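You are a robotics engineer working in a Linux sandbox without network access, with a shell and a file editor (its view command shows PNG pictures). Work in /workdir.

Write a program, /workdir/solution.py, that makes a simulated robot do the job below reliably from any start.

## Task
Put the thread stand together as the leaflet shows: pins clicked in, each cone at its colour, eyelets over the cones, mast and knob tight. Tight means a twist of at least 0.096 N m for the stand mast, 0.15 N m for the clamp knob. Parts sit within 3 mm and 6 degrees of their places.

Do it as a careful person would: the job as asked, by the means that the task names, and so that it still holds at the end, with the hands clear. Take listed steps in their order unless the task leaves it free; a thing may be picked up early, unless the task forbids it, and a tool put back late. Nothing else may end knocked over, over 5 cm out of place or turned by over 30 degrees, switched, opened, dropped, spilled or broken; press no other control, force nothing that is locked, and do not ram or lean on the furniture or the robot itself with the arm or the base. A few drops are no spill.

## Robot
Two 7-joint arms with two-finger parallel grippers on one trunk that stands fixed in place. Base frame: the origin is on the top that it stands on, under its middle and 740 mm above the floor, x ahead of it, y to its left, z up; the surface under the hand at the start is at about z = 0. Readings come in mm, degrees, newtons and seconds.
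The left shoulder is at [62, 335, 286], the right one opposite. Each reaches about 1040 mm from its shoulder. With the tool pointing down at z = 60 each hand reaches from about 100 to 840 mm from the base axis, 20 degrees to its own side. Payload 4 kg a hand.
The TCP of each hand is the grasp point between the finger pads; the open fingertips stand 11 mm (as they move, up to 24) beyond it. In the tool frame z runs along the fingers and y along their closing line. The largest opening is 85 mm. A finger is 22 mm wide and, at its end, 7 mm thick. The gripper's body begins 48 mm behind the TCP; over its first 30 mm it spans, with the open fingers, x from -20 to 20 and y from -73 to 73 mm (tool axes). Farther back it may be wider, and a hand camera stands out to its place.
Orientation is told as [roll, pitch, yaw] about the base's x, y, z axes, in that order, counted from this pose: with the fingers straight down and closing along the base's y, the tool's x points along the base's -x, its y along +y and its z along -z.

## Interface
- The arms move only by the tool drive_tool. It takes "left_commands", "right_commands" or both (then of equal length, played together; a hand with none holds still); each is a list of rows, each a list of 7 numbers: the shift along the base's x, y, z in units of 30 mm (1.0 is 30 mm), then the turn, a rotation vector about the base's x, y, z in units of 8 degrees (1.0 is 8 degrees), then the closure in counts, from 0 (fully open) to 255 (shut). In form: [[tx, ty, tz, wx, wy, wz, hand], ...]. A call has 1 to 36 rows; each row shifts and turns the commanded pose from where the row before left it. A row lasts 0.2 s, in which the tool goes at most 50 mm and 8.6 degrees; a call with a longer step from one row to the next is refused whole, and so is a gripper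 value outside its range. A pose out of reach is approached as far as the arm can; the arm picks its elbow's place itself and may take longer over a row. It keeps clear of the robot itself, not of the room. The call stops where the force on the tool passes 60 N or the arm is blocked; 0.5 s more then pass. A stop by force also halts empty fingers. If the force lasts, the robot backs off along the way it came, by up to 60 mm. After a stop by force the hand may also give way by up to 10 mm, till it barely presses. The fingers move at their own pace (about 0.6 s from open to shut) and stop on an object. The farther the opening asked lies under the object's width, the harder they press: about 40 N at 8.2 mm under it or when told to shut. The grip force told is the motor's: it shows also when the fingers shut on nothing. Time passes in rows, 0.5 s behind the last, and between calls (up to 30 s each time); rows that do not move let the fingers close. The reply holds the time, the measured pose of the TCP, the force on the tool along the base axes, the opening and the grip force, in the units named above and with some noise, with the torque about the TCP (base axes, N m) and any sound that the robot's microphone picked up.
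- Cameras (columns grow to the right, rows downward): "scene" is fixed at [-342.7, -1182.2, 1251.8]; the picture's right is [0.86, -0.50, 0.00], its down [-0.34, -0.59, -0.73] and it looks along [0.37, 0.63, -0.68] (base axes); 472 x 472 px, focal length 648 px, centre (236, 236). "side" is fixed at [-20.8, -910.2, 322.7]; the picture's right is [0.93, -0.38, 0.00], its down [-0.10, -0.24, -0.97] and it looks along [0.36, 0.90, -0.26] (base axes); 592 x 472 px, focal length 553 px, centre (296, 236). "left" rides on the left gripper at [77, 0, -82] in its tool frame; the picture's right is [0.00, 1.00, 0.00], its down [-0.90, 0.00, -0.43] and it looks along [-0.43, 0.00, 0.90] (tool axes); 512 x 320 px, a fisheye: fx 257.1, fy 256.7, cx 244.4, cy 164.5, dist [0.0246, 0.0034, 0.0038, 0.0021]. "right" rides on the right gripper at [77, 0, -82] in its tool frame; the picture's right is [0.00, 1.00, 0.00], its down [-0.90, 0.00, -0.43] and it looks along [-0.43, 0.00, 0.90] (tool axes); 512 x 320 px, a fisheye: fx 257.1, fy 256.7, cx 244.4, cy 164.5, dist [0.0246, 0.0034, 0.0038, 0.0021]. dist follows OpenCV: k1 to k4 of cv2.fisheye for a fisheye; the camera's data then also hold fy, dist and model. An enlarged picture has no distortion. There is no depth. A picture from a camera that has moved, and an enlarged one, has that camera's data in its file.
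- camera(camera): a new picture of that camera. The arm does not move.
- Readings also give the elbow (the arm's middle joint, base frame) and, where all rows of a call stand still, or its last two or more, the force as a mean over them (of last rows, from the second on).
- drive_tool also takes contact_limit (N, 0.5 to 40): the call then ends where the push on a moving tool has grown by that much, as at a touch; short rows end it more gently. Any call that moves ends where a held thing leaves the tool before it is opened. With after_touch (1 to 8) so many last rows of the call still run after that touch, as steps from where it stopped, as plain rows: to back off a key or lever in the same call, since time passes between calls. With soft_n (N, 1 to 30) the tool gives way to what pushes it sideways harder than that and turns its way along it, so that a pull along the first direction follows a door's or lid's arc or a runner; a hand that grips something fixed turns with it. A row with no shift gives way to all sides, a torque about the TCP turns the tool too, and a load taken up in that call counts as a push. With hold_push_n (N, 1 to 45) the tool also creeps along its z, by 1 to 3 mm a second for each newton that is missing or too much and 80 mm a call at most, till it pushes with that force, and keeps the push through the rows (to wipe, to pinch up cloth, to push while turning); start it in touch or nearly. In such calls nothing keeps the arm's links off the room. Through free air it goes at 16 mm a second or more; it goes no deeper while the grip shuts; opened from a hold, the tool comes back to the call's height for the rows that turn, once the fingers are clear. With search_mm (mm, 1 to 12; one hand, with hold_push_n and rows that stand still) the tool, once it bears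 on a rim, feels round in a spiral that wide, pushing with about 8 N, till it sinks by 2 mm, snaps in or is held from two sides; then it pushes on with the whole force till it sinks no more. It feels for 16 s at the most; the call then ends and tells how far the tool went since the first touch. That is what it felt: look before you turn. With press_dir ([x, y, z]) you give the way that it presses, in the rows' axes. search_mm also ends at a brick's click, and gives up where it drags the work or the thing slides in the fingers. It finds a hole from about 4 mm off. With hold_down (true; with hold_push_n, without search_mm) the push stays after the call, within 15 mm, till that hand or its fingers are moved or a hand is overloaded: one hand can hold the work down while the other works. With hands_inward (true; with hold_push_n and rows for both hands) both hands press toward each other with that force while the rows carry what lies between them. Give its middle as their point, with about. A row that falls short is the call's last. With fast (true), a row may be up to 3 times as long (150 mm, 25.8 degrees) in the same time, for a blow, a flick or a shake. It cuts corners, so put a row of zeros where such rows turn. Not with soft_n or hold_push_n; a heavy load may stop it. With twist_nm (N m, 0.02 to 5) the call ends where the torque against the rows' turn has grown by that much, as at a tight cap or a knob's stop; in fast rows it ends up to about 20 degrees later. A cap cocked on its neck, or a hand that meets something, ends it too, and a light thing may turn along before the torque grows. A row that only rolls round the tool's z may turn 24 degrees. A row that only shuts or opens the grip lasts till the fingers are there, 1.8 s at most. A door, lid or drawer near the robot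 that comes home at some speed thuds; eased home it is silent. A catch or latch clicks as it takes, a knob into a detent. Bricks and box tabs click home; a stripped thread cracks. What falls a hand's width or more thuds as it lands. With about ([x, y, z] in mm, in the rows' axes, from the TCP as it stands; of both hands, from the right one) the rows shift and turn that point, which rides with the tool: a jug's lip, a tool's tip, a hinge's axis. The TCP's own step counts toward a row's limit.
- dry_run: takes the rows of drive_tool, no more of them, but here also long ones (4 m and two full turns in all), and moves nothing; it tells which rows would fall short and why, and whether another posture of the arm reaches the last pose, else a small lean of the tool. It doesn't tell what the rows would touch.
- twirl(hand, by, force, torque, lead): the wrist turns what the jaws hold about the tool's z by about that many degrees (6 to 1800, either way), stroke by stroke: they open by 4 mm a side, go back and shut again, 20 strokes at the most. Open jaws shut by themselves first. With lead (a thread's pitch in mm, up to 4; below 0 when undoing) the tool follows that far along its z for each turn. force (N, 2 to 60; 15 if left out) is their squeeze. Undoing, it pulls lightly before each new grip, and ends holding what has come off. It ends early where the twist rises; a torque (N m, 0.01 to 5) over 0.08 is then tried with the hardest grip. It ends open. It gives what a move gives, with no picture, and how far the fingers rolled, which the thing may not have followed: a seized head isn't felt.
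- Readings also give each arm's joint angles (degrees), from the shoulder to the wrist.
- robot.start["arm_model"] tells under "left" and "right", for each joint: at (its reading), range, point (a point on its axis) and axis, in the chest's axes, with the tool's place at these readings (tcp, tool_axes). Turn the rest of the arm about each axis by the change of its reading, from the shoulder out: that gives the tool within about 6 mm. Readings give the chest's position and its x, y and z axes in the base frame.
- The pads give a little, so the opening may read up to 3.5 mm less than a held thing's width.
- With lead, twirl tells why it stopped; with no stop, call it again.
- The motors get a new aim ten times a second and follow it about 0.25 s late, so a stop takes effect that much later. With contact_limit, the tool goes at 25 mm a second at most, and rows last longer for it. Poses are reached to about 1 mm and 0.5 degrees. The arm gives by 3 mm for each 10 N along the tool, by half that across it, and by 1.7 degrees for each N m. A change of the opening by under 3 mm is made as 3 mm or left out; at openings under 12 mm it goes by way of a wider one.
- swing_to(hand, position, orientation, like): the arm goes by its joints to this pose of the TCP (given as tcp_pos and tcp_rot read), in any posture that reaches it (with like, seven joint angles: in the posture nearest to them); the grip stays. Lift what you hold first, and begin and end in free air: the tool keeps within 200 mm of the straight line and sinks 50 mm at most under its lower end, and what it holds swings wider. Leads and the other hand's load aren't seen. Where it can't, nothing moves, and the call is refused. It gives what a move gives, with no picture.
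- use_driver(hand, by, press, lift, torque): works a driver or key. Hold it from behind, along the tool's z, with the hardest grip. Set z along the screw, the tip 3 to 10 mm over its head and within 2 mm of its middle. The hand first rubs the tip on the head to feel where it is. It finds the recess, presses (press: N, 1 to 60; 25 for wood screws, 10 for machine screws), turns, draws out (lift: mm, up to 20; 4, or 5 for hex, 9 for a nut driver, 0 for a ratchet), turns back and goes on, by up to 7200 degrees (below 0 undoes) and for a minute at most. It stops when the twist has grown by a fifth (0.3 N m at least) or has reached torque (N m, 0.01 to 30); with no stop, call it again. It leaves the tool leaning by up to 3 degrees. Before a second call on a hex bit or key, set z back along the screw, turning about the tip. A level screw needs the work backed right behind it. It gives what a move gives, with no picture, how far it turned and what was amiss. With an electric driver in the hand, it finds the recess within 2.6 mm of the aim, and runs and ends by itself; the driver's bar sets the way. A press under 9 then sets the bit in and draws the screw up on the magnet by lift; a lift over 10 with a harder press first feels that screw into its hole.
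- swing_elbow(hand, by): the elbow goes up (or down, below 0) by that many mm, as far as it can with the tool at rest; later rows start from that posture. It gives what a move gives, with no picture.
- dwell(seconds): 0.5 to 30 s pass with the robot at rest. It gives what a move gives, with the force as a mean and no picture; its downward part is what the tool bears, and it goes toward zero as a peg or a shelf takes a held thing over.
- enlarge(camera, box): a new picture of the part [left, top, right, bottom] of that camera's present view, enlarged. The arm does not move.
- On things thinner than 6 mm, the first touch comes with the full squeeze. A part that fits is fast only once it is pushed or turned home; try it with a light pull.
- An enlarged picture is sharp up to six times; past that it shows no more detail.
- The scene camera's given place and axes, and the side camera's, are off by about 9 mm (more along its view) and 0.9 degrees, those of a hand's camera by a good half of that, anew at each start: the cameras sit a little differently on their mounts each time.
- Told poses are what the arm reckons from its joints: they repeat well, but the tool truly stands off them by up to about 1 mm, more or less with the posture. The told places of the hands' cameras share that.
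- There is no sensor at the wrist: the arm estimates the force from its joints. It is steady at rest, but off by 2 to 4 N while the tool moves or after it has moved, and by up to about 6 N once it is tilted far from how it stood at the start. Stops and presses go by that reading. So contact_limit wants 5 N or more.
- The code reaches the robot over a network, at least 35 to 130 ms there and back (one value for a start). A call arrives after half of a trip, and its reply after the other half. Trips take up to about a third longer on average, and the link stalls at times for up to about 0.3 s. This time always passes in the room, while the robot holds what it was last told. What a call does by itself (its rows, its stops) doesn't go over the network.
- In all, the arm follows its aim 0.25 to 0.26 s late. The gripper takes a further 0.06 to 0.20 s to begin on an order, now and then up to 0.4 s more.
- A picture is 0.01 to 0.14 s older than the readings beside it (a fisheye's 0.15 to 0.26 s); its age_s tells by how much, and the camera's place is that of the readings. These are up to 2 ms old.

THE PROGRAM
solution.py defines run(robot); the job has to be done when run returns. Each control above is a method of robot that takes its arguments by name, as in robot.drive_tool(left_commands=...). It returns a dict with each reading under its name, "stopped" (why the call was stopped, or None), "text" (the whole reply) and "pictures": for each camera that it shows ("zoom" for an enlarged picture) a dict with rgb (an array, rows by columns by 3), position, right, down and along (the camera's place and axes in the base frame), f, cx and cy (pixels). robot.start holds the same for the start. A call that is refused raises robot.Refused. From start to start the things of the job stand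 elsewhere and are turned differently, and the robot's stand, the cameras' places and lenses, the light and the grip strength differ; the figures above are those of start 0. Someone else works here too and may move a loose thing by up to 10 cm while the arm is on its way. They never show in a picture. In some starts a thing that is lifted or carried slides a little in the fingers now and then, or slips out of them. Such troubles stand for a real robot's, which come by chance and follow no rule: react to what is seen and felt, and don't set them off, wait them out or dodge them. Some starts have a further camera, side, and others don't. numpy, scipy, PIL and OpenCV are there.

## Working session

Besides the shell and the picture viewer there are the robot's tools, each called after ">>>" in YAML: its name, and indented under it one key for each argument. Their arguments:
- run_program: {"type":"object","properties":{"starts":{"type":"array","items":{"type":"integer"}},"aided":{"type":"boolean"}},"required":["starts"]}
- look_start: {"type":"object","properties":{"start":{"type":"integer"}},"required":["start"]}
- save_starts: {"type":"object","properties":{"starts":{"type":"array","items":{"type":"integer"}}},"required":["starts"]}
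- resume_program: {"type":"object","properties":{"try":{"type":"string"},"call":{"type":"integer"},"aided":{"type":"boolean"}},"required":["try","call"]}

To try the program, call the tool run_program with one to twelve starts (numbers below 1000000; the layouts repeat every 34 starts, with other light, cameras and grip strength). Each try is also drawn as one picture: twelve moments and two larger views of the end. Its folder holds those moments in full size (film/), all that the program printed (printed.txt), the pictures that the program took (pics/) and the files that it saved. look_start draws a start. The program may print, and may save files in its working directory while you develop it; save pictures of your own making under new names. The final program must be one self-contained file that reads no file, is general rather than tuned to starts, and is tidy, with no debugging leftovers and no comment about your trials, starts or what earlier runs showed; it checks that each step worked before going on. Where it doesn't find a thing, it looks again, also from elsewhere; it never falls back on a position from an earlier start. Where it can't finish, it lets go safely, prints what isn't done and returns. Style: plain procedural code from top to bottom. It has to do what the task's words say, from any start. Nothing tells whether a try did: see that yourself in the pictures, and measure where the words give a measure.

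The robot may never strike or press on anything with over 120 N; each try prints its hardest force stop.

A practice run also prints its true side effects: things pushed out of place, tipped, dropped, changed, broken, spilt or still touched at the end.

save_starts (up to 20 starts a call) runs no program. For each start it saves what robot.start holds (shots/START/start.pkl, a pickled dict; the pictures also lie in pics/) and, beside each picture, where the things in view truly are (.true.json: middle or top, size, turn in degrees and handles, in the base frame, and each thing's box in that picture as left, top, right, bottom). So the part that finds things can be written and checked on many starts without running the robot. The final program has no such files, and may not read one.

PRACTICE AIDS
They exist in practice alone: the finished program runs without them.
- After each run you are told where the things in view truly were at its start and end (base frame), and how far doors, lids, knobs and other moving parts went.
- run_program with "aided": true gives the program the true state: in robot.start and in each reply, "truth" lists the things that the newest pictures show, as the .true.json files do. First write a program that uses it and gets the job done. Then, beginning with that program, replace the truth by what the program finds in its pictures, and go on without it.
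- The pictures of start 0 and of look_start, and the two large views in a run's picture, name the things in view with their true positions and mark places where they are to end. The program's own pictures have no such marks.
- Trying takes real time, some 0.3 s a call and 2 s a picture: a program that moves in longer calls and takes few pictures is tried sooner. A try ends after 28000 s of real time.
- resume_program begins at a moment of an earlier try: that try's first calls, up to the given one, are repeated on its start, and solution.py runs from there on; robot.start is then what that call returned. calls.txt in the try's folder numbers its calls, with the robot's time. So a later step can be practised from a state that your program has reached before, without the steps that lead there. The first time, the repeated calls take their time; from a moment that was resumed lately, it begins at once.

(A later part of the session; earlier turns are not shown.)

```bash
cd /workdir && cat src/30_fit.py src/35_shapes.py | cut -c1-140
```

```text
# Fitting outlines to pictures

def circle(centre, radius, count=48, start=0.0, span=360.0):
    """Points and tangents of a level circle or arc."""
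    angle = np.radians(start + span * (np.arange(count) + 0.5) / count)
    outward = np.stack([np.cos(angle), np.sin(angle), 0 * angle], axis=1)
    return np.hstack([np.asarray(centre, float) + radius * outward, np.cross(UP, outward)])


def line(start, end, spacing):
    start, end = np.array(start, float), np.array(end, float)
    count = max(1, round(np.linalg.norm(end - start) / spacing))
    points = start + (end - start) * (np.arange(count)[:, None] + 0.5) / count
    return np.hstack([points, np.tile(unit(end - start), (count, 1))])


def hidden_by_part(profile, points, eye, margin):
    """Which points (in the part's frame) lie behind a turned part as seen from the eye."""
    radii, heights = np.array(profile, float).T
    levels = np.linspace(heights[0] + 0.2, heights[-1] - 0.2, 50)
    rays = eye - points
    share = (levels - points[:, 2:]) / np.where(np.abs(rays[:, 2:]) < 1e-6, 1e-6, rays[:, 2:])
    aside = np.linalg.norm(points[:, None, :2] + share[..., None] * rays[:, None, :2], axis=2)
    return ((share > 0) & (share < 1) & (aside < np.interp(levels, heights, radii) + margin)).any(axis=1)


def hidden_by_box(low, high, points, eye):
    rays = np.where(np.abs(eye - points) < 1e-6, 1e-6, eye - points)
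    a, b = (np.array(low) - points) / rays, (np.array(high) - points) / rays
    return np.maximum(np.minimum(a, b).max(axis=1), 0.0) < np.minimum(np.maximum(a, b).min(axis=1), 1.0)


def fingertip(opening):
    """How far the fingertips stand beyond the TCP at an opening."""
    return math.sqrt(57.5 ** 2 - (opening / 2.0 - 5.5) ** 2) - 33.0


def gripper_boxes(opening):
    """The fingers, their links and the body as boxes in the tool's frame."""
    half, tip = min(opening, 85.0) / 2.0, fingertip(min(opening, 85.0))
    fingers = [([-11, half, tip - 40], [11, half + 13.5, tip]), ([-19, half + 2, -66], [19, half + 34, tip - 40]),
               ([-19, 20, -92], [19, 66 + half / 4.5, -62])]
    fingers = [box for low, high in fingers for box in ((low, high), ([low[0], -high[1], low[2]], [high[0], -low[1], high[2]]))]
    return np.array(fingers + [([-20, -42, -100], [20, 42, -48])], float)


def hidden_by_fingers(picture, points, eye):
    points, eye = into(picture["tool"], points), into(picture["tool"], eye)
    return np.any([hidden_by_box(low - [1.5, 0.8, 1.5], high + [1.5, 0.8, 1.5], points, eye)
                   for low, high in gripper_boxes(picture["opening"])], axis=0)


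def turned_outline(shape, eye):
    """Edges that a turned part shows to an eye, both in the part's frame: its silhouette and its rings."""
    profile = np.array([(0.0, shape["profile"][0][1]), *shape["profile"], (0.0, shape["profile"][-1][1])], float)
    pieces = np.diff(profile, axis=0)
    normals = unit(np.stack([pieces[:, 1], -pieces[:, 0]], axis=1))
    limit = (normals[:, 0] * profile[:-1, 0] + normals[:, 1] * (profile[:-1, 1] - eye[2]))
    lean = normals[:, 0] * math.hypot(eye[0], eye[1])
    edges = [circle([0, 0, z], r) for r, z in shape["rings"]]
    for k in range(1, len(pieces)):
        if tuple(profile[k]) not in shape["rings"]:
            rim = circle([0, 0, profile[k, 1]], profile[k, 0], 64)
            toward = np.cos(np.arctan2(rim[:, 1], rim[:, 0]) - math.atan2(eye[1], eye[0]))
            edges.append(rim[(lean[k - 1] * toward > limit[k - 1]) != (lean[k] * toward > limit[k])])
        if abs(limit[k]) < abs(lean[k]):
            for side in (-1, 1):
                outward = turn([0, 0, heading(eye) + side * math.degrees(math.acos(limit[k] / lean[k]))])[:, 0]
                edges.append(line(*[r * outward + z * UP for r, z in profile[k:k + 2]], 2.0))
    edges = np.vstack(edges)
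    return edges[~hidden_by_part(shape["profile"], edges[:, :3], eye, -0.25)]


def visible_edges(picture, camera, shape, pose, screens):
    """The shape's edges (in its own frame) that show in the picture; screens are other turned parts."""
    edges = shape["edges"] if "edges" in shape else turned_outline(shape, into(pose, camera["place"]))
    for kind, foot in shape.get("bears", ()):
        edges = np.vstack([edges, turned_outline(SHAPES[kind], into(pose, camera["place"]) - foot)[::2] + [*foot, 0, 0, 0]])
    points = out_of(pose, edges[:, :3])
    pixels = project(camera, points)
    keep = (pixels > 6).all(axis=1) & (pixels < np.array(picture["rgb"].shape[1::-1]) - 7).all(axis=1)
    keep &= ~hidden_by_fingers(picture, points, camera["place"])
    for screen, where in screens:
        keep &= ~hidden_by_part(screen["profile"], into(where, points), into(where, camera["place"]), 1.5)
    return edges[keep]


def edge_pixels(camera, edges, pose):
    pixels = project(camera, out_of(pose, edges[:, :3]))
    along = unit(project(camera, out_of(pose, edges[:, :3] + 0.1 * edges[:, 3:])) - pixels + 1e-9)
    return pixels, along[:, ::-1] * [1, -1]


def sample(image, pixels):
    flat = pixels.reshape(-1, pixels.shape[-2], 2).astype(np.float32)
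    values = [cv2.remap(image, flat[k:k + 30000], None, cv2.INTER_LINEAR, borderMode=cv2.BORDER_REPLICATE)
              for k in range(0, len(flat), 30000)]
    return np.concatenate(values).reshape(pixels.shape[:-1] + image.shape[2:])


def slopes(picture, blur):
    """Slopes of brightness and two colour differences along the picture's axes, relative to the brightness."""
    blur, known = round(2.0 * blur) / 2.0, picture.setdefault("slopes", {})
    if blur not in known:
        if len(known) > 1:
            known.clear()
        rgb = cv2.GaussianBlur(picture["rgb"].astype(np.float32), (0, 0), blur)
        mixed = rgb @ np.float32([[0.33, -1.0, -0.5], [0.34, 0.0, 1.0], [0.33, 1.0, -0.5]])
        level = cv2.blur(cv2.blur(mixed[..., 0], (61, 61)), (61, 61))[..., None] + 15.0
        known[blur] = [cv2.Sobel(mixed, cv2.CV_32F, dx, 1 - dx) * (blur / 3.2) / level for dx in (1, 0)]
    return known[blur]


def contrast(slope, pixels, normals):
    """Size of the step across the normals at the pixels."""
    return np.linalg.norm(sample(slope[0], pixels) * normals[..., :1] + sample(slope[1], pixels) * normals[..., 1:], axis=-1)


def nearest_edges(slope, pixels, normals, reach):
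    """Offset along each normal to the best edge within reach, and that edge's contrast."""
    offsets = np.linspace(-reach, reach, int(4 * reach) + 1)
    across = pixels[:, None] + offsets[:, None] * normals[:, None]
    strength = np.mean([contrast(slope, across + k * normals[:, None, ::-1] * [1, -1], normals[:, None])
                        for k in (-1.5, 0.0, 1.5)], axis=0)
    peak = (strength[:, 1:-1] >= strength[:, :-2]) & (strength[:, 1:-1] >= strength[:, 2:])
    best = 1 + (np.sqrt(strength[:, 1:-1]) * peak * np.exp(-(offsets[1:-1] / reach) ** 2)).argmax(axis=1)
    before, at, after = (strength[np.arange(len(best)), best + k] for k in (-1, 0, 1))
    fine = np.clip(0.5 * (before - after) / np.minimum(before - 2 * at + after, -1e-9), -0.5, 0.5)
    return offsets[best] + fine * (offsets[1] - offsets[0]), at * peak.any(axis=1)


def nudged(pose, change):
    """The pose shifted by change[:3], turned by change[3:6] and stretched along its y by change[6:] per cent."""
    return pose[0] + change[:3], turn(change[3:6]) @ pose[1] * [1.0, 1.0 + change[6:].sum() / 100.0, 1.0]


def about(axis, point, pose):
    """The freedom of a pose to turn round an axis through a point."""
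    return np.r_[np.radians(np.cross(axis, pose[0] - point)), axis]


def search_pose(job, pictures, shape, pose, freedoms, grids, screens=()):
    """The pose on a grid of changes along the freedoms at which the shape's edges show best."""
    changes = np.stack(np.meshgrid(*grids), axis=-1).reshape(-1, len(grids)) @ freedoms
    turns = Rotation.from_rotvec(changes[:, 3:], degrees=True).as_matrix()
    score = np.zeros(len(changes))
    for picture in pictures:
        camera = camera_of(picture, job["mount"][picture["hand"]])
        edges = visible_edges(picture, camera, shape, pose, screens)
        edges = edges[::1 + len(edges) // 250]
        if len(edges) < 8:
            continue
        scale = camera["focus"][0] / np.linalg.norm(pose[0] - camera["place"])
        slope = slopes(picture, max(1.0, 0.4 * scale * (grids[0][1] - grids[0][0])))
        points = (edges[:, :3] @ pose[1].T) @ turns.transpose(0, 2, 1) + (pose[0] + changes[:, None, :3])
        strength = contrast(slope, project(camera, points), edge_pixels(camera, edges, pose)[1])
        score += np.tanh(strength / 0.15).sum(axis=1)
    return nudged(pose, changes[score.argmax()])


def refine_pose(job, pictures, shape, pose, freedoms, screens=(), reach=2.0):
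    """Fit the shape's edges to the pictures. Gives the pose and the share of the edges that were met."""
    views = [(p, camera_of(p, job["mount"][p["hand"]]), slopes(p, 1.0)) for p in pictures]
    share = 0.0
    for narrowing in (1.0, 0.7, 0.5, 0.35, 0.25, 0.25):
        rows, misses, weights, met = [], [], [], []
        for picture, camera, slope in views:
            edges = visible_edges(picture, camera, shape, pose, screens)
            if len(edges) < 8:
                continue
            pixels, normals = edge_pixels(camera, edges, pose)
            scale = camera["focus"][0] / np.linalg.norm(pose[0] - camera["place"])
            window = max(2.5, reach * narrowing * scale)
            offset, strength = nearest_edges(slope, pixels, normals, window)
            moved = [project(camera, out_of(nudged(pose, 0.1 * way), edges[:, :3])) - pixels for way in freedoms]
            rows.append(10.0 * (np.array(moved) * normals).sum(axis=2).T)
            misses.append(offset)
            weights.append(np.tanh(strength / 0.1) ** 2 / (1.0 + (offset / (0.4 * window)) ** 2))
            met.append((np.abs(offset) < max(1.2, 0.3 * scale)) & (strength > 0.04))
        if not rows:
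            return pose, 0.0
        rows, misses, weights = np.vstack(rows), np.concatenate(misses), np.concatenate(weights)
        weighted = rows.T * weights
        step = np.linalg.solve(weighted @ rows + 0.5 * np.eye(len(freedoms)), weighted @ misses)
        pose, share = nudged(pose, step @ freedoms), float(np.concatenate(met).mean())
    return pose, share


# The shapes of the things

def base_edges():
    edges = [line([-152, y, 20], [152, y, 20], 5) for y in (-44, 72)]
    edges += [line([x, -31, 20], [x, 59, 20], 4) for x in (-165, 165)]
    edges += [circle([x, y, 20], 13, 6, start, 90)
              for x, y, start in ((152, 59, 0), (-152, 59, 90), (-152, -31, 180), (152, -31, 270))]
    for x in SEATS:
        edges += [circle([x, 0, 20], 4.5, 32), line([x - 15, -33, 20], [x + 15, -33, 20], 2)]
        edges += [line([x + side, -34, 20], [x + side, -43, 20], 1.5) for side in (-16, 16)]
    return np.vstack(edges)


def bar_edges():
    """The guide bar's top edges, about the hub's axis."""
    edges = [circle([0, 0, 9.7], 3.4, 32), circle([0, 0, 9.7], 13, 40, -55, 290)]
    for side in (-1, 1):
        edges += [line([7 * side, -36, 9.7], [7 * side, -13, 9.7], 2),
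                  line([9 * side, -37.7, 9.7], [128 * side, -37.7, 9.7], 5),
                  line([0, -47.8, 9.7], [28 * side, -47.8, 9.7], 4),
                  line([52 * side, -47.8, 9.7], [108 * side, -47.8, 9.7], 5)]
    for x in SEATS:
        edges += [circle([x, -56, 8], 8.5, 28, 120, 300), circle([x, -56, 8], 3.5, 20)]
    return np.vstack(edges)


def frame_edges(corners, spacing):
    return np.vstack([line(a, b, spacing) for a, b in zip(corners, corners[1:] + corners[:1])])


def box_points(low, high, spacing=8.0):
    levels = [np.linspace(a, b, 1 + math.ceil((b - a) / spacing)) for a, b in zip(low, high)]
    return np.stack(np.meshgrid(*levels), axis=-1).reshape(-1, 3)


def ring(radius, height, count=12):
    return circle([0, 0, height], radius, count)[:, :3]


def turned_part(profile, rings, patches=(), tilts=()):
    """A part made by turning a profile of (radius, height) pairs about its upright axis, and the tilts it can rest at."""
    radii, heights = np.array(profile, float).T
    levels = np.linspace(heights[0], heights[-1], 2 + int(heights[-1] / 8))
    solid = [ring(r, z, 4 + 2 * int(0.35 * r)) for r, z in zip(np.interp(levels, heights, radii), levels)]
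    solid += [ring(radii[-1] / 2, heights[-1], 6), ring(radii[0] / 3, 0, 6), heights[-1] * UP]
    return {"round": True, "profile": profile, "rings": rings, "patches": patches, "tilts": tilts, "solid": np.vstack(solid),
            "blocks": np.array([[0, 0, 0, 0, 0, heights[-1], radii.max()]])}


def boxy_part(edges, boxes, patches):
    return {"edges": edges, "patches": patches, "tilts": (0,), "solid": np.vstack([box_points(*box) for box in boxes]),
            "blocks": np.array([[*low, *high, 0.0] for low, high in boxes])}


def leaning(points):
    """Points on the leaflet's easel, given as if it stood upright."""
    return points + 0.6 * points[:, 2:] * [0, 1, 0]


def thread_cone(colour):
    profile = [(27, 0), (27.3, 8), (20.4, 92), (12.4, 98.5), (11.8, 108)]
    patches = [(colour, ring(14, 20)), (colour, ring(12, 50)), (colour, ring(8, 80)), ("wood", ring(38, 0))]
    return turned_part(profile, [(11.8, 108), (7.4, 108)], patches, (0, 95, 80))


def steel_rod(profile, rings, head, tilts):
    """A polished rod. Standing on the table it mirrors the wood, so that only its head shows its own colour."""
    shaft = line([0, 0, 4], [0, 0, 0.93 * profile[-1][1]], profile[-1][1] / 14)[:, :3]
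    return dict(turned_part(profile, rings, head + [("wood", ring(16, 0))], tilts), fallen=[("grey", shaft), ("dark", shaft)])


SHAPES = {
    "base": boxy_part(base_edges(), [([-165, -44, 12], [165, 72, 20]), ([-4, 52, 20], [4, 60, 34])],
                      [("white", box_points([-150, -20, 20], [150, 60, 20], 40)),
                       ("wood", frame_edges([[-177, -56, 0], [177, -56, 0], [177, 84, 0], [-177, 84, 0]], 25)[:, :3]),
                       ("coloured", np.vstack([box_points([x - 8, -38, 20], [x + 8, -38, 20]) for x in SEATS]))]),
    "leaflet": {"edges": frame_edges([[-219, 2, 3], [219, 2, 3], [219, 153, 255], [-219, 153, 255]], 8),
                "solid": np.vstack([leaning(box_points([-219, 0, 0], [219, 0, 255], 10)),
                                    box_points([-215, 20, 4], [215, 200, 4], 15),
                                    box_points([-130, 170, 0], [130, 170, 240], 20)]),
                "patches": [("grey", leaning(box_points([-205, 0, 15], [205, 0, 15], 30))),
                            ("grey", leaning(box_points([-205, 0, 80], [205, 0, 240], 85))),
                            ("wood", box_points([-205, -12, 0], [205, -12, 0], 30)),
                            ("wood", box_points([-232, 0, 0], [-232, 60, 0], 20)),
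                            ("wood", box_points([232, 0, 0], [232, 60, 0], 20))]},
    "rack": boxy_part(frame_edges([[-25, -20, 30], [225, -20, 30], [225, 20, 30], [-25, 20, 30]], 4),
                      [([-25, -20, 0], [225, 20, 30]), ([-50, -12, 0], [250, 12, 5])],
                      [("rack", box_points([-15, -11, 30], [215, 11, 30], 22)),
                       ("wood", box_points([-15, -32, 0], [215, 32, 0], 64)),
                       ("dark", np.array([[RACK_MAST, 0, 184]])), ("grey", np.array([[-37, 0, 0], [237, 0, 0]]))]),
    "bar": boxy_part(bar_edges(), [([-130, -65, 0], [130, -38, 10]), ([-13, -38, 0], [13, 13, 10])],
                     [("dark", box_points([-120, -43, 9], [120, -43, 9], 20)), ("dark", box_points([0, -30, 9], [0, 6, 9])),
                      ("wood", np.array([[x, y, 0] for x in (-90, -70, -22, 22, 70, 90) for y in (-58, -27)]))]),
    "pad": turned_part([(28, 0), (29, 1), (29, 8), (28, 9)], [(4.5, 9), (29, 8)],
                       [("dark", ring(12, 9)), ("dark", ring(23, 9)), ("wood", ring(37, 0))], (0, 20, 38, 75)),
    "knob": turned_part([(12.8, 0), (12.8, 16.5)], [(3.2, 0)], [("dark", ring(7, 9)), ("wood", ring(21, 0))], (0, 90, 180)),
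    "insert": turned_part([(17, 0), (17, 12), (12.5, 40), (9, 44)], [(4.5, 44)],
                          [("white", ring(9, 20)), ("white", ring(6, 30)), ("wood", ring(26, 0))], (0, 99, 180)),
    "pin": steel_rod([(3, 0), (4, 1), (4, 99), (3, 100)], [(3, 100)], [("grey", np.array([[0, 0, 100]]))], (0, 90, 78)),
    "mast": steel_rod([(8, 0), (8, 160), (8.35, 160.1), (8.35, 196), (8, 196.1), (8, 200), (3, 200.1), (3, 221), (2.1, 222)],
                      [(8.35, 160.1), (8.35, 196), (8, 200), (2.1, 222)],
                      [("grey", line([0, 0, 164], [0, 0, 204], 8)[:, :3])], (0, 90, 83, 97)),
    **{colour + " cone": thread_cone(colour) for colour in COLOURS},
}
SHAPES["rack"]["bears"] = [("pin", np.array([x, 0, 6.0])) for x in RACK_PINS] + [("mast", np.array([RACK_MAST, 0, 6.0]))]
for outline in SHAPES.values():
    outline.update(size=np.ptp(outline["solid"], axis=0).max(), plainness=1.0 if "round" in outline else 0.7)
```

```bash
cd /workdir && cat src/45_table.py; cat build.sh; cat dev/harness4.py; cat dev/x13.py; nproc; free -g
```

```text
# Finding things on the table

def ramp(values, start, end):
    return np.clip((values - start) / (end - start), 0.0, 1.0)


def tints(picture):
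    """Per pixel, compared with the wooden top: how much redder, bluer and brighter it is, as logarithms."""
    logs = np.log(cv2.GaussianBlur(picture["rgb"].astype(np.float32), (0, 0), 0.8) + 6.0)
    redder, bluer, brighter = logs[..., 0] - logs[..., 1], logs[..., 2] - logs[..., 1], logs[..., 1]
    wood = np.abs(redder - bluer - np.percentile(redder - bluer, 90)) < 0.15
    redder, bluer, brighter = (v - np.median(v[wood]) for v in (redder, bluer, brighter))
    wood = ((np.abs(redder) < 0.08) & (np.abs(bluer) < 0.08) & (brighter > -0.9)).astype(np.float32)
    total, weight = (cv2.GaussianBlur(cv2.resize(v, None, fx=0.125, fy=0.125, interpolation=cv2.INTER_AREA), (0, 0), 4.0)
                     for v in (wood * brighter, wood))
    return redder, bluer, brighter - cv2.resize(total / (weight + 1e-4), wood.shape[::-1])


def materials(picture):
    """For each kind of surface, how much each pixel looks like it."""
    redder, bluer, brighter = tints(picture)
    maps = {"red": ramp(redder, 0.3, 0.55), "green": ramp(-redder, 0.25, 0.4) * ramp(bluer, 0.25, 0.1),
            "yellow": ramp(-bluer, 0.2, 0.35) * ramp(redder, -0.25, -0.1), "blue": ramp(bluer, 0.45, 0.6)}
    shine = np.ones((1 + 2 * int(0.025 * picture["f"]),) * 2, np.uint8)
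    maps = {colour: cv2.morphologyEx(values, cv2.MORPH_CLOSE, shine) for colour, values in maps.items()}
    maps["coloured"] = np.max(list(maps.values()), axis=0)
    maps["grey"] = np.maximum(ramp(bluer - redder, 0.1, 0.28), ramp(brighter, -0.8, -1.2)) * (1.0 - maps["coloured"])
    maps["white"] = maps["grey"] * ramp(brighter, -0.35, -0.1)
    maps["dark"] = maps["grey"] * ramp(brighter, -0.15, -0.35)
    maps["wood"] = 1.0 - np.maximum(maps["grey"], maps["coloured"])
    darker = cv2.morphologyEx(brighter, cv2.MORPH_BLACKHAT, np.ones((int(0.18 * picture["f"]),) * 2, np.uint8))
    maps["shaded"] = maps["grey"] * ramp(darker, 0.04, 0.14)
    maps["bare"] = maps["wood"] + maps["white"]
    maps["rack"] = maps["wood"] * ramp(redder - bluer - 0.3 * brighter, 0.05, 0.16)
    return maps


def blank(mask, camera, points, margin, whole=False):
    """Blank out some points in a camera's mask with a margin in mm: each by itself, or all that lies between them."""
    points = points[(points - camera["place"]) @ camera["axes"][:, 2] > 10.0]
    radii = margin * camera["focus"][0] / np.linalg.norm(points - camera["place"], axis=1)
    spots = np.c_[project(camera, points), radii].clip(-9000, 9000).round().astype(np.int32)
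    for u, v, radius in spots.tolist():
        cv2.circle(mask, (u, v), radius, 0.0, -1)
    if whole and len(spots):
        cv2.fillConvexPoly(mask, cv2.convexHull(spots[:, :2].copy()), 0.0)


def table_view(job, pictures, low, high, known=None):
    """What the pictures show of a stretch of the table, to be laid onto a grid.

    The fingers are left out. So are, if given, some known things, and then also the robot and what is beyond the table."""
    x, y = np.meshgrid(np.arange(low[0], high[0], CELL), np.arange(low[1], high[1], CELL), indexing="ij")
    sights = []
    for picture in pictures:
        camera, clear = camera_of(picture, job["mount"][picture["hand"]]), np.ones(picture["rgb"].shape[:2], np.float32)
        fingers = np.vstack([box_points(*box, 4.0) for box in gripper_boxes(picture["opening"])])
        blank(clear, camera, out_of(picture["tool"], fingers), 3.5)
        if known is not None:
            for thing in known:
                blank(clear, camera, solid_of(job, thing), 6.0, whole=thing["kind"] != "bar")
            for part in trunk_parts(job):
                blank(clear, camera, part, 10.0, whole=True)
            for normal, level in job["edges"]:
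                beyond = box_points([level + 8.0, -900, 0], [level + 56.0, 900, 0], 16.0)
                blank(clear, camera, beyond @ turn([0, 0, heading(normal)]).T, 14.0)
        clear[[0, -1]] = clear[:, [0, -1]] = 0.0
        sights.append({"camera": camera, "clear": clear, "maps": materials(picture)})
    return {"pictures": pictures, "grid": np.stack([x, y, 0.0 * x], axis=-1), "sights": sights, "layers": {}}


def layer(view, material, height):
    """Over the grid: how far the pictures agree on the material at that height. One sight of wood shows it is empty."""
    if (material, height) not in view["layers"]:
        seen = []
        for sight in view["sights"]:
            maps = [sight["maps"][material], sight["maps"]["wood"], np.ones_like(sight["clear"])]
            pixels = project(sight["camera"], view["grid"] + height * UP)
            seen.append(sample(np.dstack(maps) * sight["clear"][..., None], pixels))
        like, wood, count = np.sum(seen, axis=0).transpose(2, 0, 1)
        if material in ("wood", "bare"):
            share = np.max(seen, axis=0)[..., 0]
        else:
            share = like / (0.7 * like + (0.7 if material == "rack" else 2.0) * np.abs(wood - like * (material == "rack"))
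                            + 0.3 * count + 0.2)
        view["layers"][material, height] = share
    return view["layers"][material, height]


def match(view, patches, yaw):
    """Over the grid: how well a shape's patches of material are met with the shape resting there."""
    rows, columns = view["grid"].shape[:2]
    score = np.ones((rows, columns), np.float32)
    for material, points in patches:
        total = np.zeros_like(score)
        for x, y, z in points @ turn([0, 0, yaw]).T:
            i, j = round(x / CELL), round(y / CELL)
            if abs(i) < rows and abs(j) < columns:
                moved = layer(view, material, 4 * round(z / 4))[max(i, 0):rows + min(i, 0), max(j, 0):columns + min(j, 0)]
                total[max(-i, 0):rows - max(i, 0), max(-j, 0):columns - max(j, 0)] += moved
        score *= 0.05 + total / len(points)
    return score ** (1.0 / len(patches))


def stance(shape, tilt, floor):
    """A shape's pose when it rests at a tilt with its middle over the origin, and the patches that it shows then."""
    if tilt == 0 and floor == 0:
        return upright(0, 0), shape["patches"]
    solid = shape["solid"] @ turn([0, tilt, 0]).T
    low, high = solid.min(axis=0), solid.max(axis=0)
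    pose = (np.r_[-(low + high)[:2] / 2.0, floor - low[2]], turn([0, tilt, 0]))
    x, y = (high - low)[:2] / 2.0 + 9.0
    border = frame_edges([[-x, -y, floor], [x, -y, floor], [x, y, floor], [-x, y, floor]], 20)[:, :3]
    patches = [("shaded" if floor and material == "white" else material, out_of(pose, points))
               for material, points in shape.get("fallen", shape["patches"])]
    return pose, [patch for patch in patches if patch[0] != "wood"] + [("bare", border)]


def floor_under(job, points):
    """The height of what a thing would rest on at the points: the base's top or the table."""
    beside = np.abs(into(job["base"]["pose"], points) - [0.0, 14.0, 0.0]) - [165.0, 58.0, np.inf]
    return BASE_TOP * (beside.max(axis=-1) < 0.0)


def free_cells(job, view, shape, taken, floor, margin):
    """The cells at which a shape could rest on this floor, within the table's edges and away from points already taken."""
    grid, taken = view["grid"], taken[(taken[:, 2] > floor + 2.0) & (taken[:, 2] < floor + 60.0)]
    free = (floor_under(job, grid) == floor if job["base"]["on"] else np.ones(grid.shape[:2])).astype(np.uint8)
    for normal, level in job["edges"]:
        free[grid @ normal > level - margin] = 0
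    for i, j in np.unique(np.round((taken[:, :2] - grid[0, 0, :2]) / CELL).astype(int), axis=0).tolist():
        cv2.circle(free, (j, i), min(3, round(shape["solid"][:, 0].max() / CELL)), 0, -1)
    return free


def likely_places(view, patches, yaws, free):
    """The few poses on free cells at which the patches are best met, with their scores."""
    scores = np.array([match(view, patches, yaw) for yaw in yaws])
    best, places = scores.max(axis=0), []
    for _ in range(4):
        i, j = np.unravel_index((best * free).argmax(), best.shape)
        places.append(((view["grid"][i, j], turn([0, 0, yaws[scores[:, i, j].argmax()]])), float(best[i, j] * free[i, j])))
        cv2.circle(free, (int(j), int(i)), 6, 0, -1)
    return [(pose, score) for pose, score in places if score > max(0.7 * places[0][1], 0.1)]


def middle_of(shape, pose):
    solid = out_of(pose, shape["solid"])
    return (solid.min(axis=0) + solid.max(axis=0)) / 2.0


def fit_on_table(job, pictures, shape, pose, width, screens=()):
    """Seek the shape's edges within a width round a pose and fit them. Gives the pose and the share of edges met."""
    freedoms, grids = ON_TABLE, [np.linspace(-width, width, 21)] * 2
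    if "round" not in shape or abs(pose[1][2, 2]) < 0.99:
        swing = math.degrees(width / max(shape["size"] / 2.0, 30.0))
        freedoms = np.vstack([ON_TABLE, about(UP, middle_of(shape, pose), pose)])
        grids = [np.linspace(-width, width, 13)] * 2 + [np.linspace(-swing, swing, 9)]
    pose = search_pose(job, pictures, shape, pose, freedoms, grids, screens)
    return refine_pose(job, pictures, shape, pose, freedoms, screens, 0.3 + width / 5.0)


def fit_freely(job, pictures, shape, pose, width, screens=()):
    """The same, but where that leaves many edges unmet, the shape may also lean or lie higher."""
    level = fit_on_table(job, pictures, shape, pose, width, screens)
    free = level
    for reach in (7.0, 4.0) if level[1] < 0.8 else ():
        free = refine_pose(job, pictures, shape, free[0], np.eye(6), screens, reach)
    sunk = min(0.0, out_of(free[0], shape["solid"])[:, 2].min())
    return max(level, (shifted(free[0], -sunk * UP), 0.85 * free[1]), key=lambda entry: entry[1])


def spot(job, view, kind, taken, fallen=False):
    """Where a thing of this kind stands or, if it may have fallen, lies. Gives the pose and how sure that is (0 to 1)."""
    shape, found, fit = SHAPES[kind], [(None, 0.0)], fit_freely if fallen else fit_on_table
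    for tilt, floor in itertools.product(shape["tilts"], (0.0, BASE_TOP)) if fallen else [(0, 0.0)]:
        resting, patches = stance(shape, tilt, floor)
        yaws = [0.0] if "round" in shape and tilt % 180 == 0 else np.arange(-180.0, 180.0, 3.0)
        free = free_cells(job, view, shape, taken, floor, 22.0 if fallen else -30.0)
        for place, score in likely_places(view, patches, yaws, free):
            for end_over_end in (0.0, 180.0) if tilt % 180 else (0.0,):
                pose = joined(place, joined(upright(0, 0, 0, end_over_end), resting))
                pose, share = fit(job, view["pictures"], shape, pose, 15.0 if "cone" in kind else 9.0)
                found.append((pose, score * share / shape["plainness"]))
    return max(found, key=lambda entry: entry[1])
#!/bin/bash
# build.sh [dev extra files...]: without arguments the final program
cd /workdir; cat src/*.py "$@" > solution.py; python3 -m py_compile solution.py && wc -l solution.py


import sys,pickle,time,traceback
A=np.array; np.set_printoptions(suppress=True,precision=1,linewidth=200)
_run=run; J={}; N=[0]; CALLS=[0]; MISH=[]; _print=print
def print(*a):
    s=' '.join(str(x) for x in a); MISH.append(s); log('PRINT',s)
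def log(*a): _print(f"[{CALLS[0]} {J['job']['now']['t'] if J else 0:.0f}]",*a,file=LOG)
def st(job,h):
    r=job['now']; return f"{h[0]} {A(r[h+'_tcp_pos'])} {A(r[h+'_tcp_rot'])} F{A(r[h+'_force'])} op {r[h+'_opening']}/{r[h+'_gripper_force']} q{[int(x) for x in r[h+'_joint angles']]}"
_call=call
def call(job,control,**k):
    J['job']=job; r=_call(job,control,**k); CALLS[0]+=1
    extra=[l for l in r['text'].split('\n') if l.startswith(('heard','stopped','the ','fingers','strokes')) or 'reach' in l or 'short' in l]
    h=k.get('hand') or ('left' if 'left_commands' in k else 'right')
    if control not in('camera','enlarge') and (extra or 'contact_limit' in k or control!='drive_tool'): log('  ',control[:5],st(job,h),[e[:135] for e in extra])
    if r.get('truth'): J['truth']=r['truth']
    return r
def dump(job,pic,shape,pose,tag,screens=()):
    cam=camera_of(pic,job['mount'][pic['hand']]); e=visible_edges(pic,cam,shape,pose,screens); im=pic['rgb'].copy()
    for u,v in project(cam,out_of(pose,e[:,:3])): cv2.circle(im,(int(round(u*8)),int(round(v*8))),7,(0,255,0),-1,cv2.LINE_AA,3)
    cv2.imwrite(f'o{CALLS[0]:03d}_{tag}.jpg',im[...,::-1],[1,80])
def kind_of(shape): return next((k for k,s in SHAPES.items() if s is shape),'ring').split()[-1]
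def slim(p): return {k:v for k,v in p.items() if k!='slopes'}
def tilt(p): return math.degrees(math.acos(np.clip(p[1][2,2],-1,1)))
_fit=fit_on_table
def fit_on_table(job,pictures,shape,pose,width,screens=()):
    p2,s=_fit(job,pictures,shape,pose,width,screens)
    if len(pictures)==1 and not J.get('quiet'):
        log('fit',kind_of(shape),p2[0],f'{heading(p2[1][:,0]):.1f} d',p2[0]-pose[0],f'share {s:.2f}'); dump(job,pictures[0],shape,p2,kind_of(shape),screens)
    return p2,s
_free=fit_freely
def fit_freely(job,pictures,shape,pose,width,screens=()):
    q=J.get('quiet'); J['quiet']=True; p2,s=_free(job,pictures,shape,pose,width,screens); J['quiet']=q
    if not q:
        log('free',kind_of(shape),p2[0],f'{heading(p2[1][:,0]):.1f} tilt {tilt(p2):.1f} d',p2[0]-pose[0],f'share {s:.2f}'); dump(job,pictures[0],shape,p2,'free',screens)
        pickle.dump(dict(P=[slim(p) for p in pictures],mount=job['mount'],kind=next(k for k,v in SHAPES.items() if v is shape),pose=pose,screens=screens),open(f'free{CALLS[0]:03d}.pkl','wb'))
    return p2,s
_spot=spot
def spot(job,view,kind,taken,fallen=False):
    J['quiet']=True; t0=time.process_time(); p,s=_spot(job,view,kind,taken,fallen); J['quiet']=False
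    log('SPOTF' if fallen else 'spot',kind,None if p is None else (p[0],round(heading(p[1][:,0])),round(tilt(p))),f'{s:.2f} cpu {time.process_time()-t0:.0f}')
    if fallen and p is not None and len(view['pictures'])<4: dump(job,view['pictures'][0],SHAPES[kind],p,'spot')
    return p,s
_view=table_view
def table_view(job,pictures,low,high,known=None):
    pickle.dump(dict(P=[slim(p) for p in pictures],mount=job['mount'],low=low,high=high,known=None,things=job['things'],shoulder=job['shoulder'],edges=job['edges']),open(f'view{CALLS[0]:03d}.pkl','wb')); return _view(job,pictures,low,high,known)
_mount=fit_mount
def fit_mount(job,hand,pictures,base):
    J['quiet']=True; r=_mount(job,hand,pictures,base); J['quiet']=False; log('mount',hand,len(pictures),job['mount'][hand],r[0][0],f'{r[1]:.2f}'); return r
TN={'pad':'felt pad','insert':'cone insert','bar':'guide bar','cone':'thread cone','pin':'spool pin','mast':'mast','knob':'knob'}
_held=fit_held
def fit_held(job,pic,kind,grip,swing):
    g,s=_held(job,pic,kind,grip,swing); P=joined(pic['tool'],g); dump(job,pic,SHAPES[kind],P,'held')
    pickle.dump(dict(pic=slim(pic),mount=job['mount'],kind=kind,grip=grip),open(f'held{CALLS[0]:03d}.pkl','wb'))
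    c=out_of(P,A([0,-25.75,5]) if kind=='bar' else A([0,0,SHAPES[kind]['blocks'][0,5]/2])); tr=''
    T=[t for t in J.get('truth',[]) if TN[kind.split()[-1]] in t['name']]
    if T:
        t=min(T,key=lambda t:np.linalg.norm(t['centre']-c)); tr=f"true off {(t['centre']-c)@pic['tool'][1]} tilt {t['tilt']}"
    log('held',kind,g[0],'d',g[0]-grip[0],f'tilt {tilt(P):.1f} share {s:.2f}',tr); return g,s
def stilt(tool,g): return math.degrees(math.asin((tool[1]@g[1])[:,2]@unit(np.cross(tool[1][:,1],UP))))
_hpad=fit_held_pad
def fit_held_pad(job,pic,grip):
    g,s=_hpad(job,pic,grip); P=joined(pic['tool'],g); dump(job,pic,SHAPES['pad'],(P[0],P[1]*[1,(pic['opening']+.3)/58,1]),'held')
    pickle.dump(dict(pic=slim(pic),mount=job['mount'],kind='pad',grip=grip),open(f'held{CALLS[0]:03d}.pkl','wb'))
    c=out_of(P,4.5*UP); tr=''; T=[t for t in J.get('truth',[]) if 'felt' in t['name']]; J['share']=s
    if T:
        t=min(T,key=lambda t:np.linalg.norm(t['centre']-c)); tr=f"true off {(t['centre']-c)@pic['tool'][1]} tilt {t['tilt']}"
    log('held pad',g[0],'d',g[0]-grip[0],f"tilt {stilt(pic['tool'],g):.1f} share {s:.2f} op {pic['opening']}",tr); return g,s
_pick=pick
def pick(job,hand,thing,poses):
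    log('PICK',thing['kind'],hand,thing['pose'][0],'yaw,pitch',A(tool_angles(poses[0][1])[:2])); _pick(job,hand,thing,poses); log('  picked',st(job,hand))
_plan=plan
def plan(job,thing,seat,limit=np.inf):
    t0=time.process_time(); r=_plan(job,thing,seat,limit)
    if limit>0: log('plan',thing['kind'],'table' if seat is None else 'seat',f'{r[0]:.1f}',r[1],f'cpu {time.process_time()-t0:.0f}')
    return r
_bring=bring_over
def bring_over(job,hand,thing,seat):
    r=_bring(job,hand,thing,seat); log('  over',r[0]); return r
_put=put_down
def put_down(job,hand):
    log('PUT DOWN',hand); _put(job,hand)
_again=find_again
def find_again(job,thing,seat=None):
    log('FIND AGAIN',thing['kind']); _again(job,thing,seat); log('  found',thing['kind'],thing['on'],thing['pose'][0],round(tilt(thing['pose'])))
_bar=measure_bar
def measure_bar(job,hand,bar):
    a=_bar(job,hand,bar); T={t['name']:t for t in J.get('truth',[])}
    log('BAR askew',round(a,2),[(n,t.get('turn'),t.get('tilt')) for n,t in T.items() if 'guide' in n or 'base' in n]); return a
_attempt=attempt
def attempt(job,name,action,arguments,tries=8):
    log('=====',name); pickle.dump(dict({k:v for k,v in job.items() if k!='robot'},now={k:v for k,v in job['now'].items() if k not in('pictures','truth')},step=name),open(f'job{CALLS[0]:03d}.pkl','wb')); return _attempt(job,name,action,arguments,tries)
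def run(robot):
    global LOG
    LOG=open('log.txt','w',buffering=1); t0=time.time()
    try: (dev_run if 'dev_run' in globals() else _run)(robot)
    except Exception: log(traceback.format_exc()); MISH.append(traceback.format_exc()[-300:])
    _print('; '.join(MISH)[:500],f'real {time.time()-t0:.0f}')
_tp=thread_pad
def thread_pad(job,hand,pad,entry):
    m=pad.get('misses',0); y=pad['pose'][0][1]
    try: _tp(job,hand,pad,entry); log('PADTRY',hand,m,f"y {y:.1f} ok share {J['share']:.2f}",st(job,hand)[:60])
    except Mishap as e: log('PADTRY',hand,m,f'y {y:.1f} MISS',e); raise
_ease=ease_grip
def ease_grip(job,hand):
    c=CALLS[0]; _ease(job,hand); log('  ease',CALLS[0]-c,job['now'][hand+'_opening'],job['now'][hand+'_gripper_force'])
_shove=shove
def shove(job,thing):
    log('SHOVE',thing['kind'],thing['pose'][0]); _shove(job,thing); log('  SHOVED',thing['pose'][0])


RNG=[None]; FUSE={}; _call2=call; _pick2=pick; _thread=thread_on; _tpad=thread_pad; PLAN={}
def pick(job,hand,thing,poses):
    k=thing['kind'].split()[-1]; FUSE.clear()
    if not thing.get('taken'):
        if RNG[0].random()<PLAN.get(k,0): FUSE[hand]=RNG[0].uniform(60,520)
    _pick2(job,hand,thing,poses)
def thread_on(*a): FUSE.clear(); return _thread(*a)
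def thread_pad(*a): FUSE.clear(); return _tpad(*a)
def call(job,control,**k):
    for hand in HANDS:
        t=held_by(job,hand); key=hand+'_commands'
        if control=='drive_tool' and key in k and t and hand in FUSE:
            run=np.cumsum(np.linalg.norm(A(k[key])[:,:3],axis=1)*30)
            if run[-1]<FUSE[hand]: FUSE[hand]-=run[-1]; break
            n=min(int(np.argmax(run>=FUSE.pop(hand))),28); keep=job['closure'][hand]; wide=closure_for(job['now'][hand+'_opening']+(20 if t['kind']=='pad' else 10))
            rows=[list(r) for r in k[key][:n+3]]+[[0.]*6+[keep] for _ in range(3)]
            for r in rows[max(n-1,0):]: r[6]=wide
            _call2(job,control,**{key:rows}); _call2(job,control,**{key:[[0.]*6+[wide]]*2}); r=_call2(job,control,**{key:[[0.]*6+[keep]]*4})
            log('DROP',t['kind'],pose_of(job,t)[0]); r=dict(r,stopped='the held thing left the tool'); return r
    return _call2(job,control,**k)
def dev_run(robot):
    RNG[0]=r=np.random.default_rng(int(abs(robot.start['left_tcp_pos'][0])*10)+SEED)
    PLAN.update(pin=1,pad=.4,insert=1,cone=.6)
    job=new_job(robot); raise_hands(job); any(attempt(job,'look',survey,[v],1) for v in range(3)); bad=[]
    for w in steps(job):
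        x=w[2][-1][0]
        if x in bad or not (x==-40 or x==40 and 'cone' not in w[0]): continue
        if not attempt(job,*w,4):
            MISH.insert(0,'FAILED '+w[0]); log('FAILED',w[0]); bad.append(x)
            for h in HANDS: attempt(job,'clear',park,[h],2)
    for h in HANDS: attempt(job,'clear',park,[h],3)
    MISH[:]=[m for m in MISH if m.startswith('FAILED')]
    import resource; log('maxrss',resource.getrusage(resource.RUSAGE_SELF).ru_maxrss//1024)
SEED=0
2
               total        used        free      shared  buff/cache   available
Mem:               3           0           3           0           0           3
Swap:              0           0           0
```

```bash
cd /workdir && grep -h "  ease" runs/037*/log.txt runs/040*/log.txt | awk '{print $4,$5,$6}' | sort | uniq -c | sort -k2,2n -k1,1nr | awk '{printf "%s:%s/%s/%s  ",$1,$2,$3,$4}'; echo; grep -B12 "  ease 10" runs/040*/log.txt | grep -E "PICK|ease|fit pad" | cut -c1-170 | head -30; cat dev/p5.py; cat dev/p7.py; cat dev/p2.py
```

```text
3:1/54.0/2.2  2:1/53.1/2.0  2:1/53.5/1.7  2:1/53.5/2.5  2:1/53.5/2.8  2:1/53.8/2.2  2:1/53.9/1.6  2:1/54.0/2.3  2:1/54.1/2.4  1:1/53.1/1.9  1:1/53.2/1.2  1:1/53.2/2.2  1:1/53.3/2.0  1:1/53.4/1.6  1:1/53.5/1.9  1:1/53.5/2.3  1:1/53.5/3.1  1:1/53.6/1.7  1:1/53.6/1.8  1:1/53.6/2.0  1:1/53.6/2.2  1:1/53.6/2.4  1:1/53.6/2.5  1:1/53.6/2.6  1:1/53.6/2.7  1:1/53.6/2.9  1:1/53.7/2.5  1:1/53.8/1.5  1:1/53.8/1.9  1:1/54.0/1.5  1:1/54.0/1.8  1:1/54.0/1.9  1:1/54.0/2.0  1:1/54.0/2.1  1:1/54.0/2.5  1:1/54.0/2.9  1:1/54.0/3.0  1:1/54.1/2.3  1:1/54.4/1.6  1:1/54.4/2.4  1:1/54.4/2.7  1:1/54.4/3.6  1:3/53.5/1.5  1:3/53.5/2.8  1:4/54.0/2.1  1:4/54.4/2.4  1:7/52.8/0.0  1:7/52.9/0.0  1:7/52.9/0.1  1:10/52.4/0.0  1:10/52.8/0.1  1:10/52.9/0.1  1:10/52.9/0.2  1:10/53.2/0.0  1:10/53.3/0.1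  1:10/54.0/2.1  
runs/040_start123/log.txt-[637 1217] PICK pad right [ 315.6 -388.8    0. ] yaw,pitch [165.  -5.]
runs/040_start123/log.txt-[640 1220] fit pad [ 315.3 -389.7    0. ] 0.0 d [-0.3 -0.9  0. ] share 0.98
runs/040_start123/log.txt-[643 1226] fit pad [ 315.5 -389.3    0. ] 0.0 d [0.2 0.3 0. ] share 0.99
runs/040_start123/log.txt:[655 1250]   ease 10 52.8 0.1
runs/040_start123/log.txt-[667 1268] PICK pad right [ 314.9 -393.9    0. ] yaw,pitch [165.  -5.]
runs/040_start123/log.txt-[670 1280] fit pad [ 314.8 -393.5    0. ] 0.0 d [-0.1  0.4  0. ] share 0.97
runs/040_start123/log.txt-[674 1288] fit pad [ 314.9 -393.4    0. ] 0.0 d [0.1 0.1 0. ] share 0.99
runs/040_start123/log.txt:[686 1311]   ease 10 52.4 0.0
runs/040_start124/log.txt-[270 483] PICK pad right [ 560.8 -451.     0. ] yaw,pitch [180.  -0.]
runs/040_start124/log.txt-[273 489] fit pad [ 560.8 -451.4    0. ] 0.0 d [ 0.  -0.4  0. ] share 0.96
runs/040_start124/log.txt-[277 496] fit pad [ 560.9 -451.9    0. ] 0.0 d [ 0.1 -0.5  0. ] share 0.95
runs/040_start124/log.txt:[289 520]   ease 10 53.2 0.0
runs/040_start126/log.txt-[162 262] PICK pad left [384.5 -51.5   0. ] yaw,pitch [135.  -0.]
runs/040_start126/log.txt-[165 267] fit pad [384.1 -51.5   0. ] 0.0 d [-0.4  0.1  0. ] share 0.95
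runs/040_start126/log.txt-[168 274] fit pad [384.1 -51.2   0. ] 0.0 d [-0.   0.3  0. ] share 1.00
runs/040_start126/log.txt:[180 298]   ease 10 52.9 0.1
runs/040_start126/log.txt-[271 467] PICK pad right [ 596.3 -238.5    0. ] yaw,pitch [-165.   -0.]
runs/040_start126/log.txt-[274 473] fit pad [ 596. -240.    0.] 0.0 d [-0.3 -1.5  0. ] share 0.98
runs/040_start126/log.txt-[280 484] fit pad [ 595.8 -239.9    0. ] 0.0 d [-0.2  0.1  0. ] share 0.98
runs/040_start126/log.txt:[292 510]   ease 10 53.3 0.1
runs/040_start129/log.txt-[469 887] PICK pad left [300.5 -99.   12.4] yaw,pitch [ 89.9 -10. ]
runs/040_start129/log.txt-[472 894] fit pad [300.2 -98.7  12.4] -88.5 d [-0.3  0.3  0. ] share 0.99
runs/040_start129/log.txt-[474 900] fit pad [300.4 -98.7  12.4] -87.5 d [0.2 0.  0. ] share 0.98
runs/040_start129/log.txt:[486 921]   ease 10 54.0 2.1
runs/040_start130/log.txt-[288 506] PICK pad right [ 409.7 -479.1    0. ] yaw,pitch [150.  -0.]
runs/040_start130/log.txt-[291 513] fit pad [ 410.5 -479.4    0. ] 0.0 d [ 0.8 -0.4  0. ] share 0.93
runs/040_start130/log.txt-[293 518] fit pad [ 411.  -479.6    0. ] 0.0 d [ 0.5 -0.2  0. ] share 0.99
runs/040_start130/log.txt:[307 545]   ease 10 52.9 0.2
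exec(open('/workdir/dev/p2.py').read().split("if __name__")[0])
def jobview(R,c):
    job=jobat(R,c); f=max([f for f in glob.glob(f'/workdir/runs/{R}/view*.pkl') if int(f.split('view')[-1][:-4])<=c],key=lambda f:int(f.split('view')[-1][:-4]))
    D=pickle.load(open(f,'rb')); job['things']=D['things']; job['base']=D['things'][0]; return job,D
def lostthing(R,c,kind):
    job,D=jobview(R,c); t=[t for t in job['things'] if t['kind']==kind and t['on'] is None][0]
    pose,s=spot_lost(job,D['P'],D['low'],D['high'],kind); t.update(pose=pose,on='table'); return job,t,s
def why(job,t,pitches=(0,-20,20,-45,45)):
    points={0.0:obstacles(job,[t]),BASE_TOP:obstacles(job,[t,job['base']])}
    near=sorted([(round(cKDTree(solid_of(job,o)).query(solid_of(job,t))[0].min()),o['kind']) for o in job['things'] if o is not t and o['on'] in('table','rack','stand')])[:4]; print(' near',near)
    for pitch in pitches:
        G=pick_options(job,t,float(pitch)); o=f' pitch {pitch}: '
        for floor,g in G:
            w=g[0]; o+=f"[gap {min(clearance(job,p,grip_of(t)['open'],points[floor],floor=floor) for p in w):.0f} slack "+'/'.join(f'{min(posture(job,h,p)[2] for p in w):.0f}' for h in HANDS)+f' lv {level_pitch(held_as(t,w[0])):.0f}] '
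        print(o)
if __name__=='__main__':
  for R,c in (('040_start130',430),('040_start130',645),('040_start128',424),('040_start126',547),('040_start123',872),('040_start124',497)):
    job,t,s=lostthing(R,c,'insert'); print(R,c,t['pose'][0],t['pose'][1][:,2],round(s,2)); why(job,t)
exec(open('/workdir/dev/p5.py').read().split("if __name__=='__main__':\n  for R")[0])
CASES='123:532:pin 127:124:pin 127:189:pin 129:124:pin 123:849:insert 130:430:insert 124:497:insert 126:547:insert 128:424:insert'.split()
if not os.path.exists('/workdir/tmp/cases.pkl'):
    C={}
    for a in CASES:
        R,c,kind=a.split(':'); job,t,s=lostthing('040_start'+R,int(c),kind); C[a]=(job,t)
    pickle.dump(C,open('/workdir/tmp/cases.pkl','wb'))
C=pickle.load(open('/workdir/tmp/cases.pkl','rb'))
if __name__=='__main__':
  for a,(job,t) in C.items(): tryit(job,t,A([40,0,5. if t['kind']=='pin' else 29.]),a)
exec(open('/workdir/dev/off.py').read())
def jobat(R,c):
    R=f'/workdir/runs/{R}/'; f=max(glob.glob(R+'job*.pkl'),key=lambda f:int(f.split('job')[-1][:-4]) if int(f.split('job')[-1][:-4])<=c else 0)
    job=pickle.load(open(f,'rb')); job['shunned']={h:[] for h in HANDS}; job['blocked']=[]; return job
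def lie(kind,x,y,yaw,floor=0,tilt=90): return joined(upright(x,y,0,yaw),stance(SHAPES[kind],tilt,floor)[0])
def tryit(job,thing,seat,tag):
    t0=time.time(); a=plan(job,thing,seat); b=plan(job,thing,None); msg=f"{tag}: seat {a[0]:.0f} table {b[0]:.0f} ({time.time()-t0:.0f}s)"
    if not a[1] and not b[1]:
        without=[thing]+[job['base']]*bool(solid_of(job,thing)[:,2].min()>12); points=obstacles(job,without); t0=time.time()
        for k,(way,length) in enumerate(shoves(job,thing,points)):
            o=shove_options(thing,way,length); r=[easiest(job,h,o,0.0,points,BASE_TOP) for h in HANDS]
            if any(x[0] for x in r):
                p=min(r,key=lambda e:e[1]); was=thing['pose']; thing['pose']=shifted(was,length*way)
                msg+=f" shove#{k} {heading(way):.0f} {length:.0f} cost {p[1]:.0f} pitch {tool_angles(p[0][0][1])[1]:.0f} -> seat {plan(job,thing,seat)[0]:.0f} table {plan(job,thing,None)[0]:.0f}"; thing['pose']=was; break
        else: msg+=' NO SHOVE'
        msg+=f' ({time.time()-t0:.0f}s)'
    print(msg,flush=True)
if __name__=='__main__':
    job=jobat('038_start113',620); t=[t for t in job['things'] if t['kind']=='insert' and t['on']!='stand'][0]; tryit(job,t,A([120,0,29.]),'insert')
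    job=jobat('038_start113',1400); m=job['things'][-1]; m.update(on='table',pose=(A([526.4,-410.6,7.7]),turn([0,0,180])@turn([0,90,0]))); tryit(job,m,A([0,56,20.]),'mast')
    p=plan(job,m,None); m['pose']=joined(p[3][0],held_as(m,p[2][0])); print(m['pose'][0],m['pose'][1][:,2]); tryit(job,m,A([0,56,20.]),'mast2')
    job=jobat('038_start112',1600); m=job['things'][-1]; m.update(on='table',pose=lie('mast',527,-379,90)); tryit(job,m,A([0,56,20.]),'mast3')
    job=jobat('038_start112',90); pin=[t for t in job['things'] if t['kind']=='pin'][1]; rack=job['things'][2]['pose']; base=job['base']['pose']; leaf=job['things'][1]['pose']
    for tag,fr,x,y,yaw in [('rack',rack,50,24.5,0),('rack',rack,100,-24.5,0),('rack',rack,170,24.5,0),('rack',rack,170,-24.5,0),('base',base,0,76.5,0),('base',base,0,-48.5,0),('base end',base,169.5,14,90),('leaf',leaf,0,-3,0)]:
        pin.update(on='table',pose=joined(fr,lie('pin',x,y,yaw))); tryit(job,pin,A([-120,0,5.]),f'pin {tag} {x} {y}')
```

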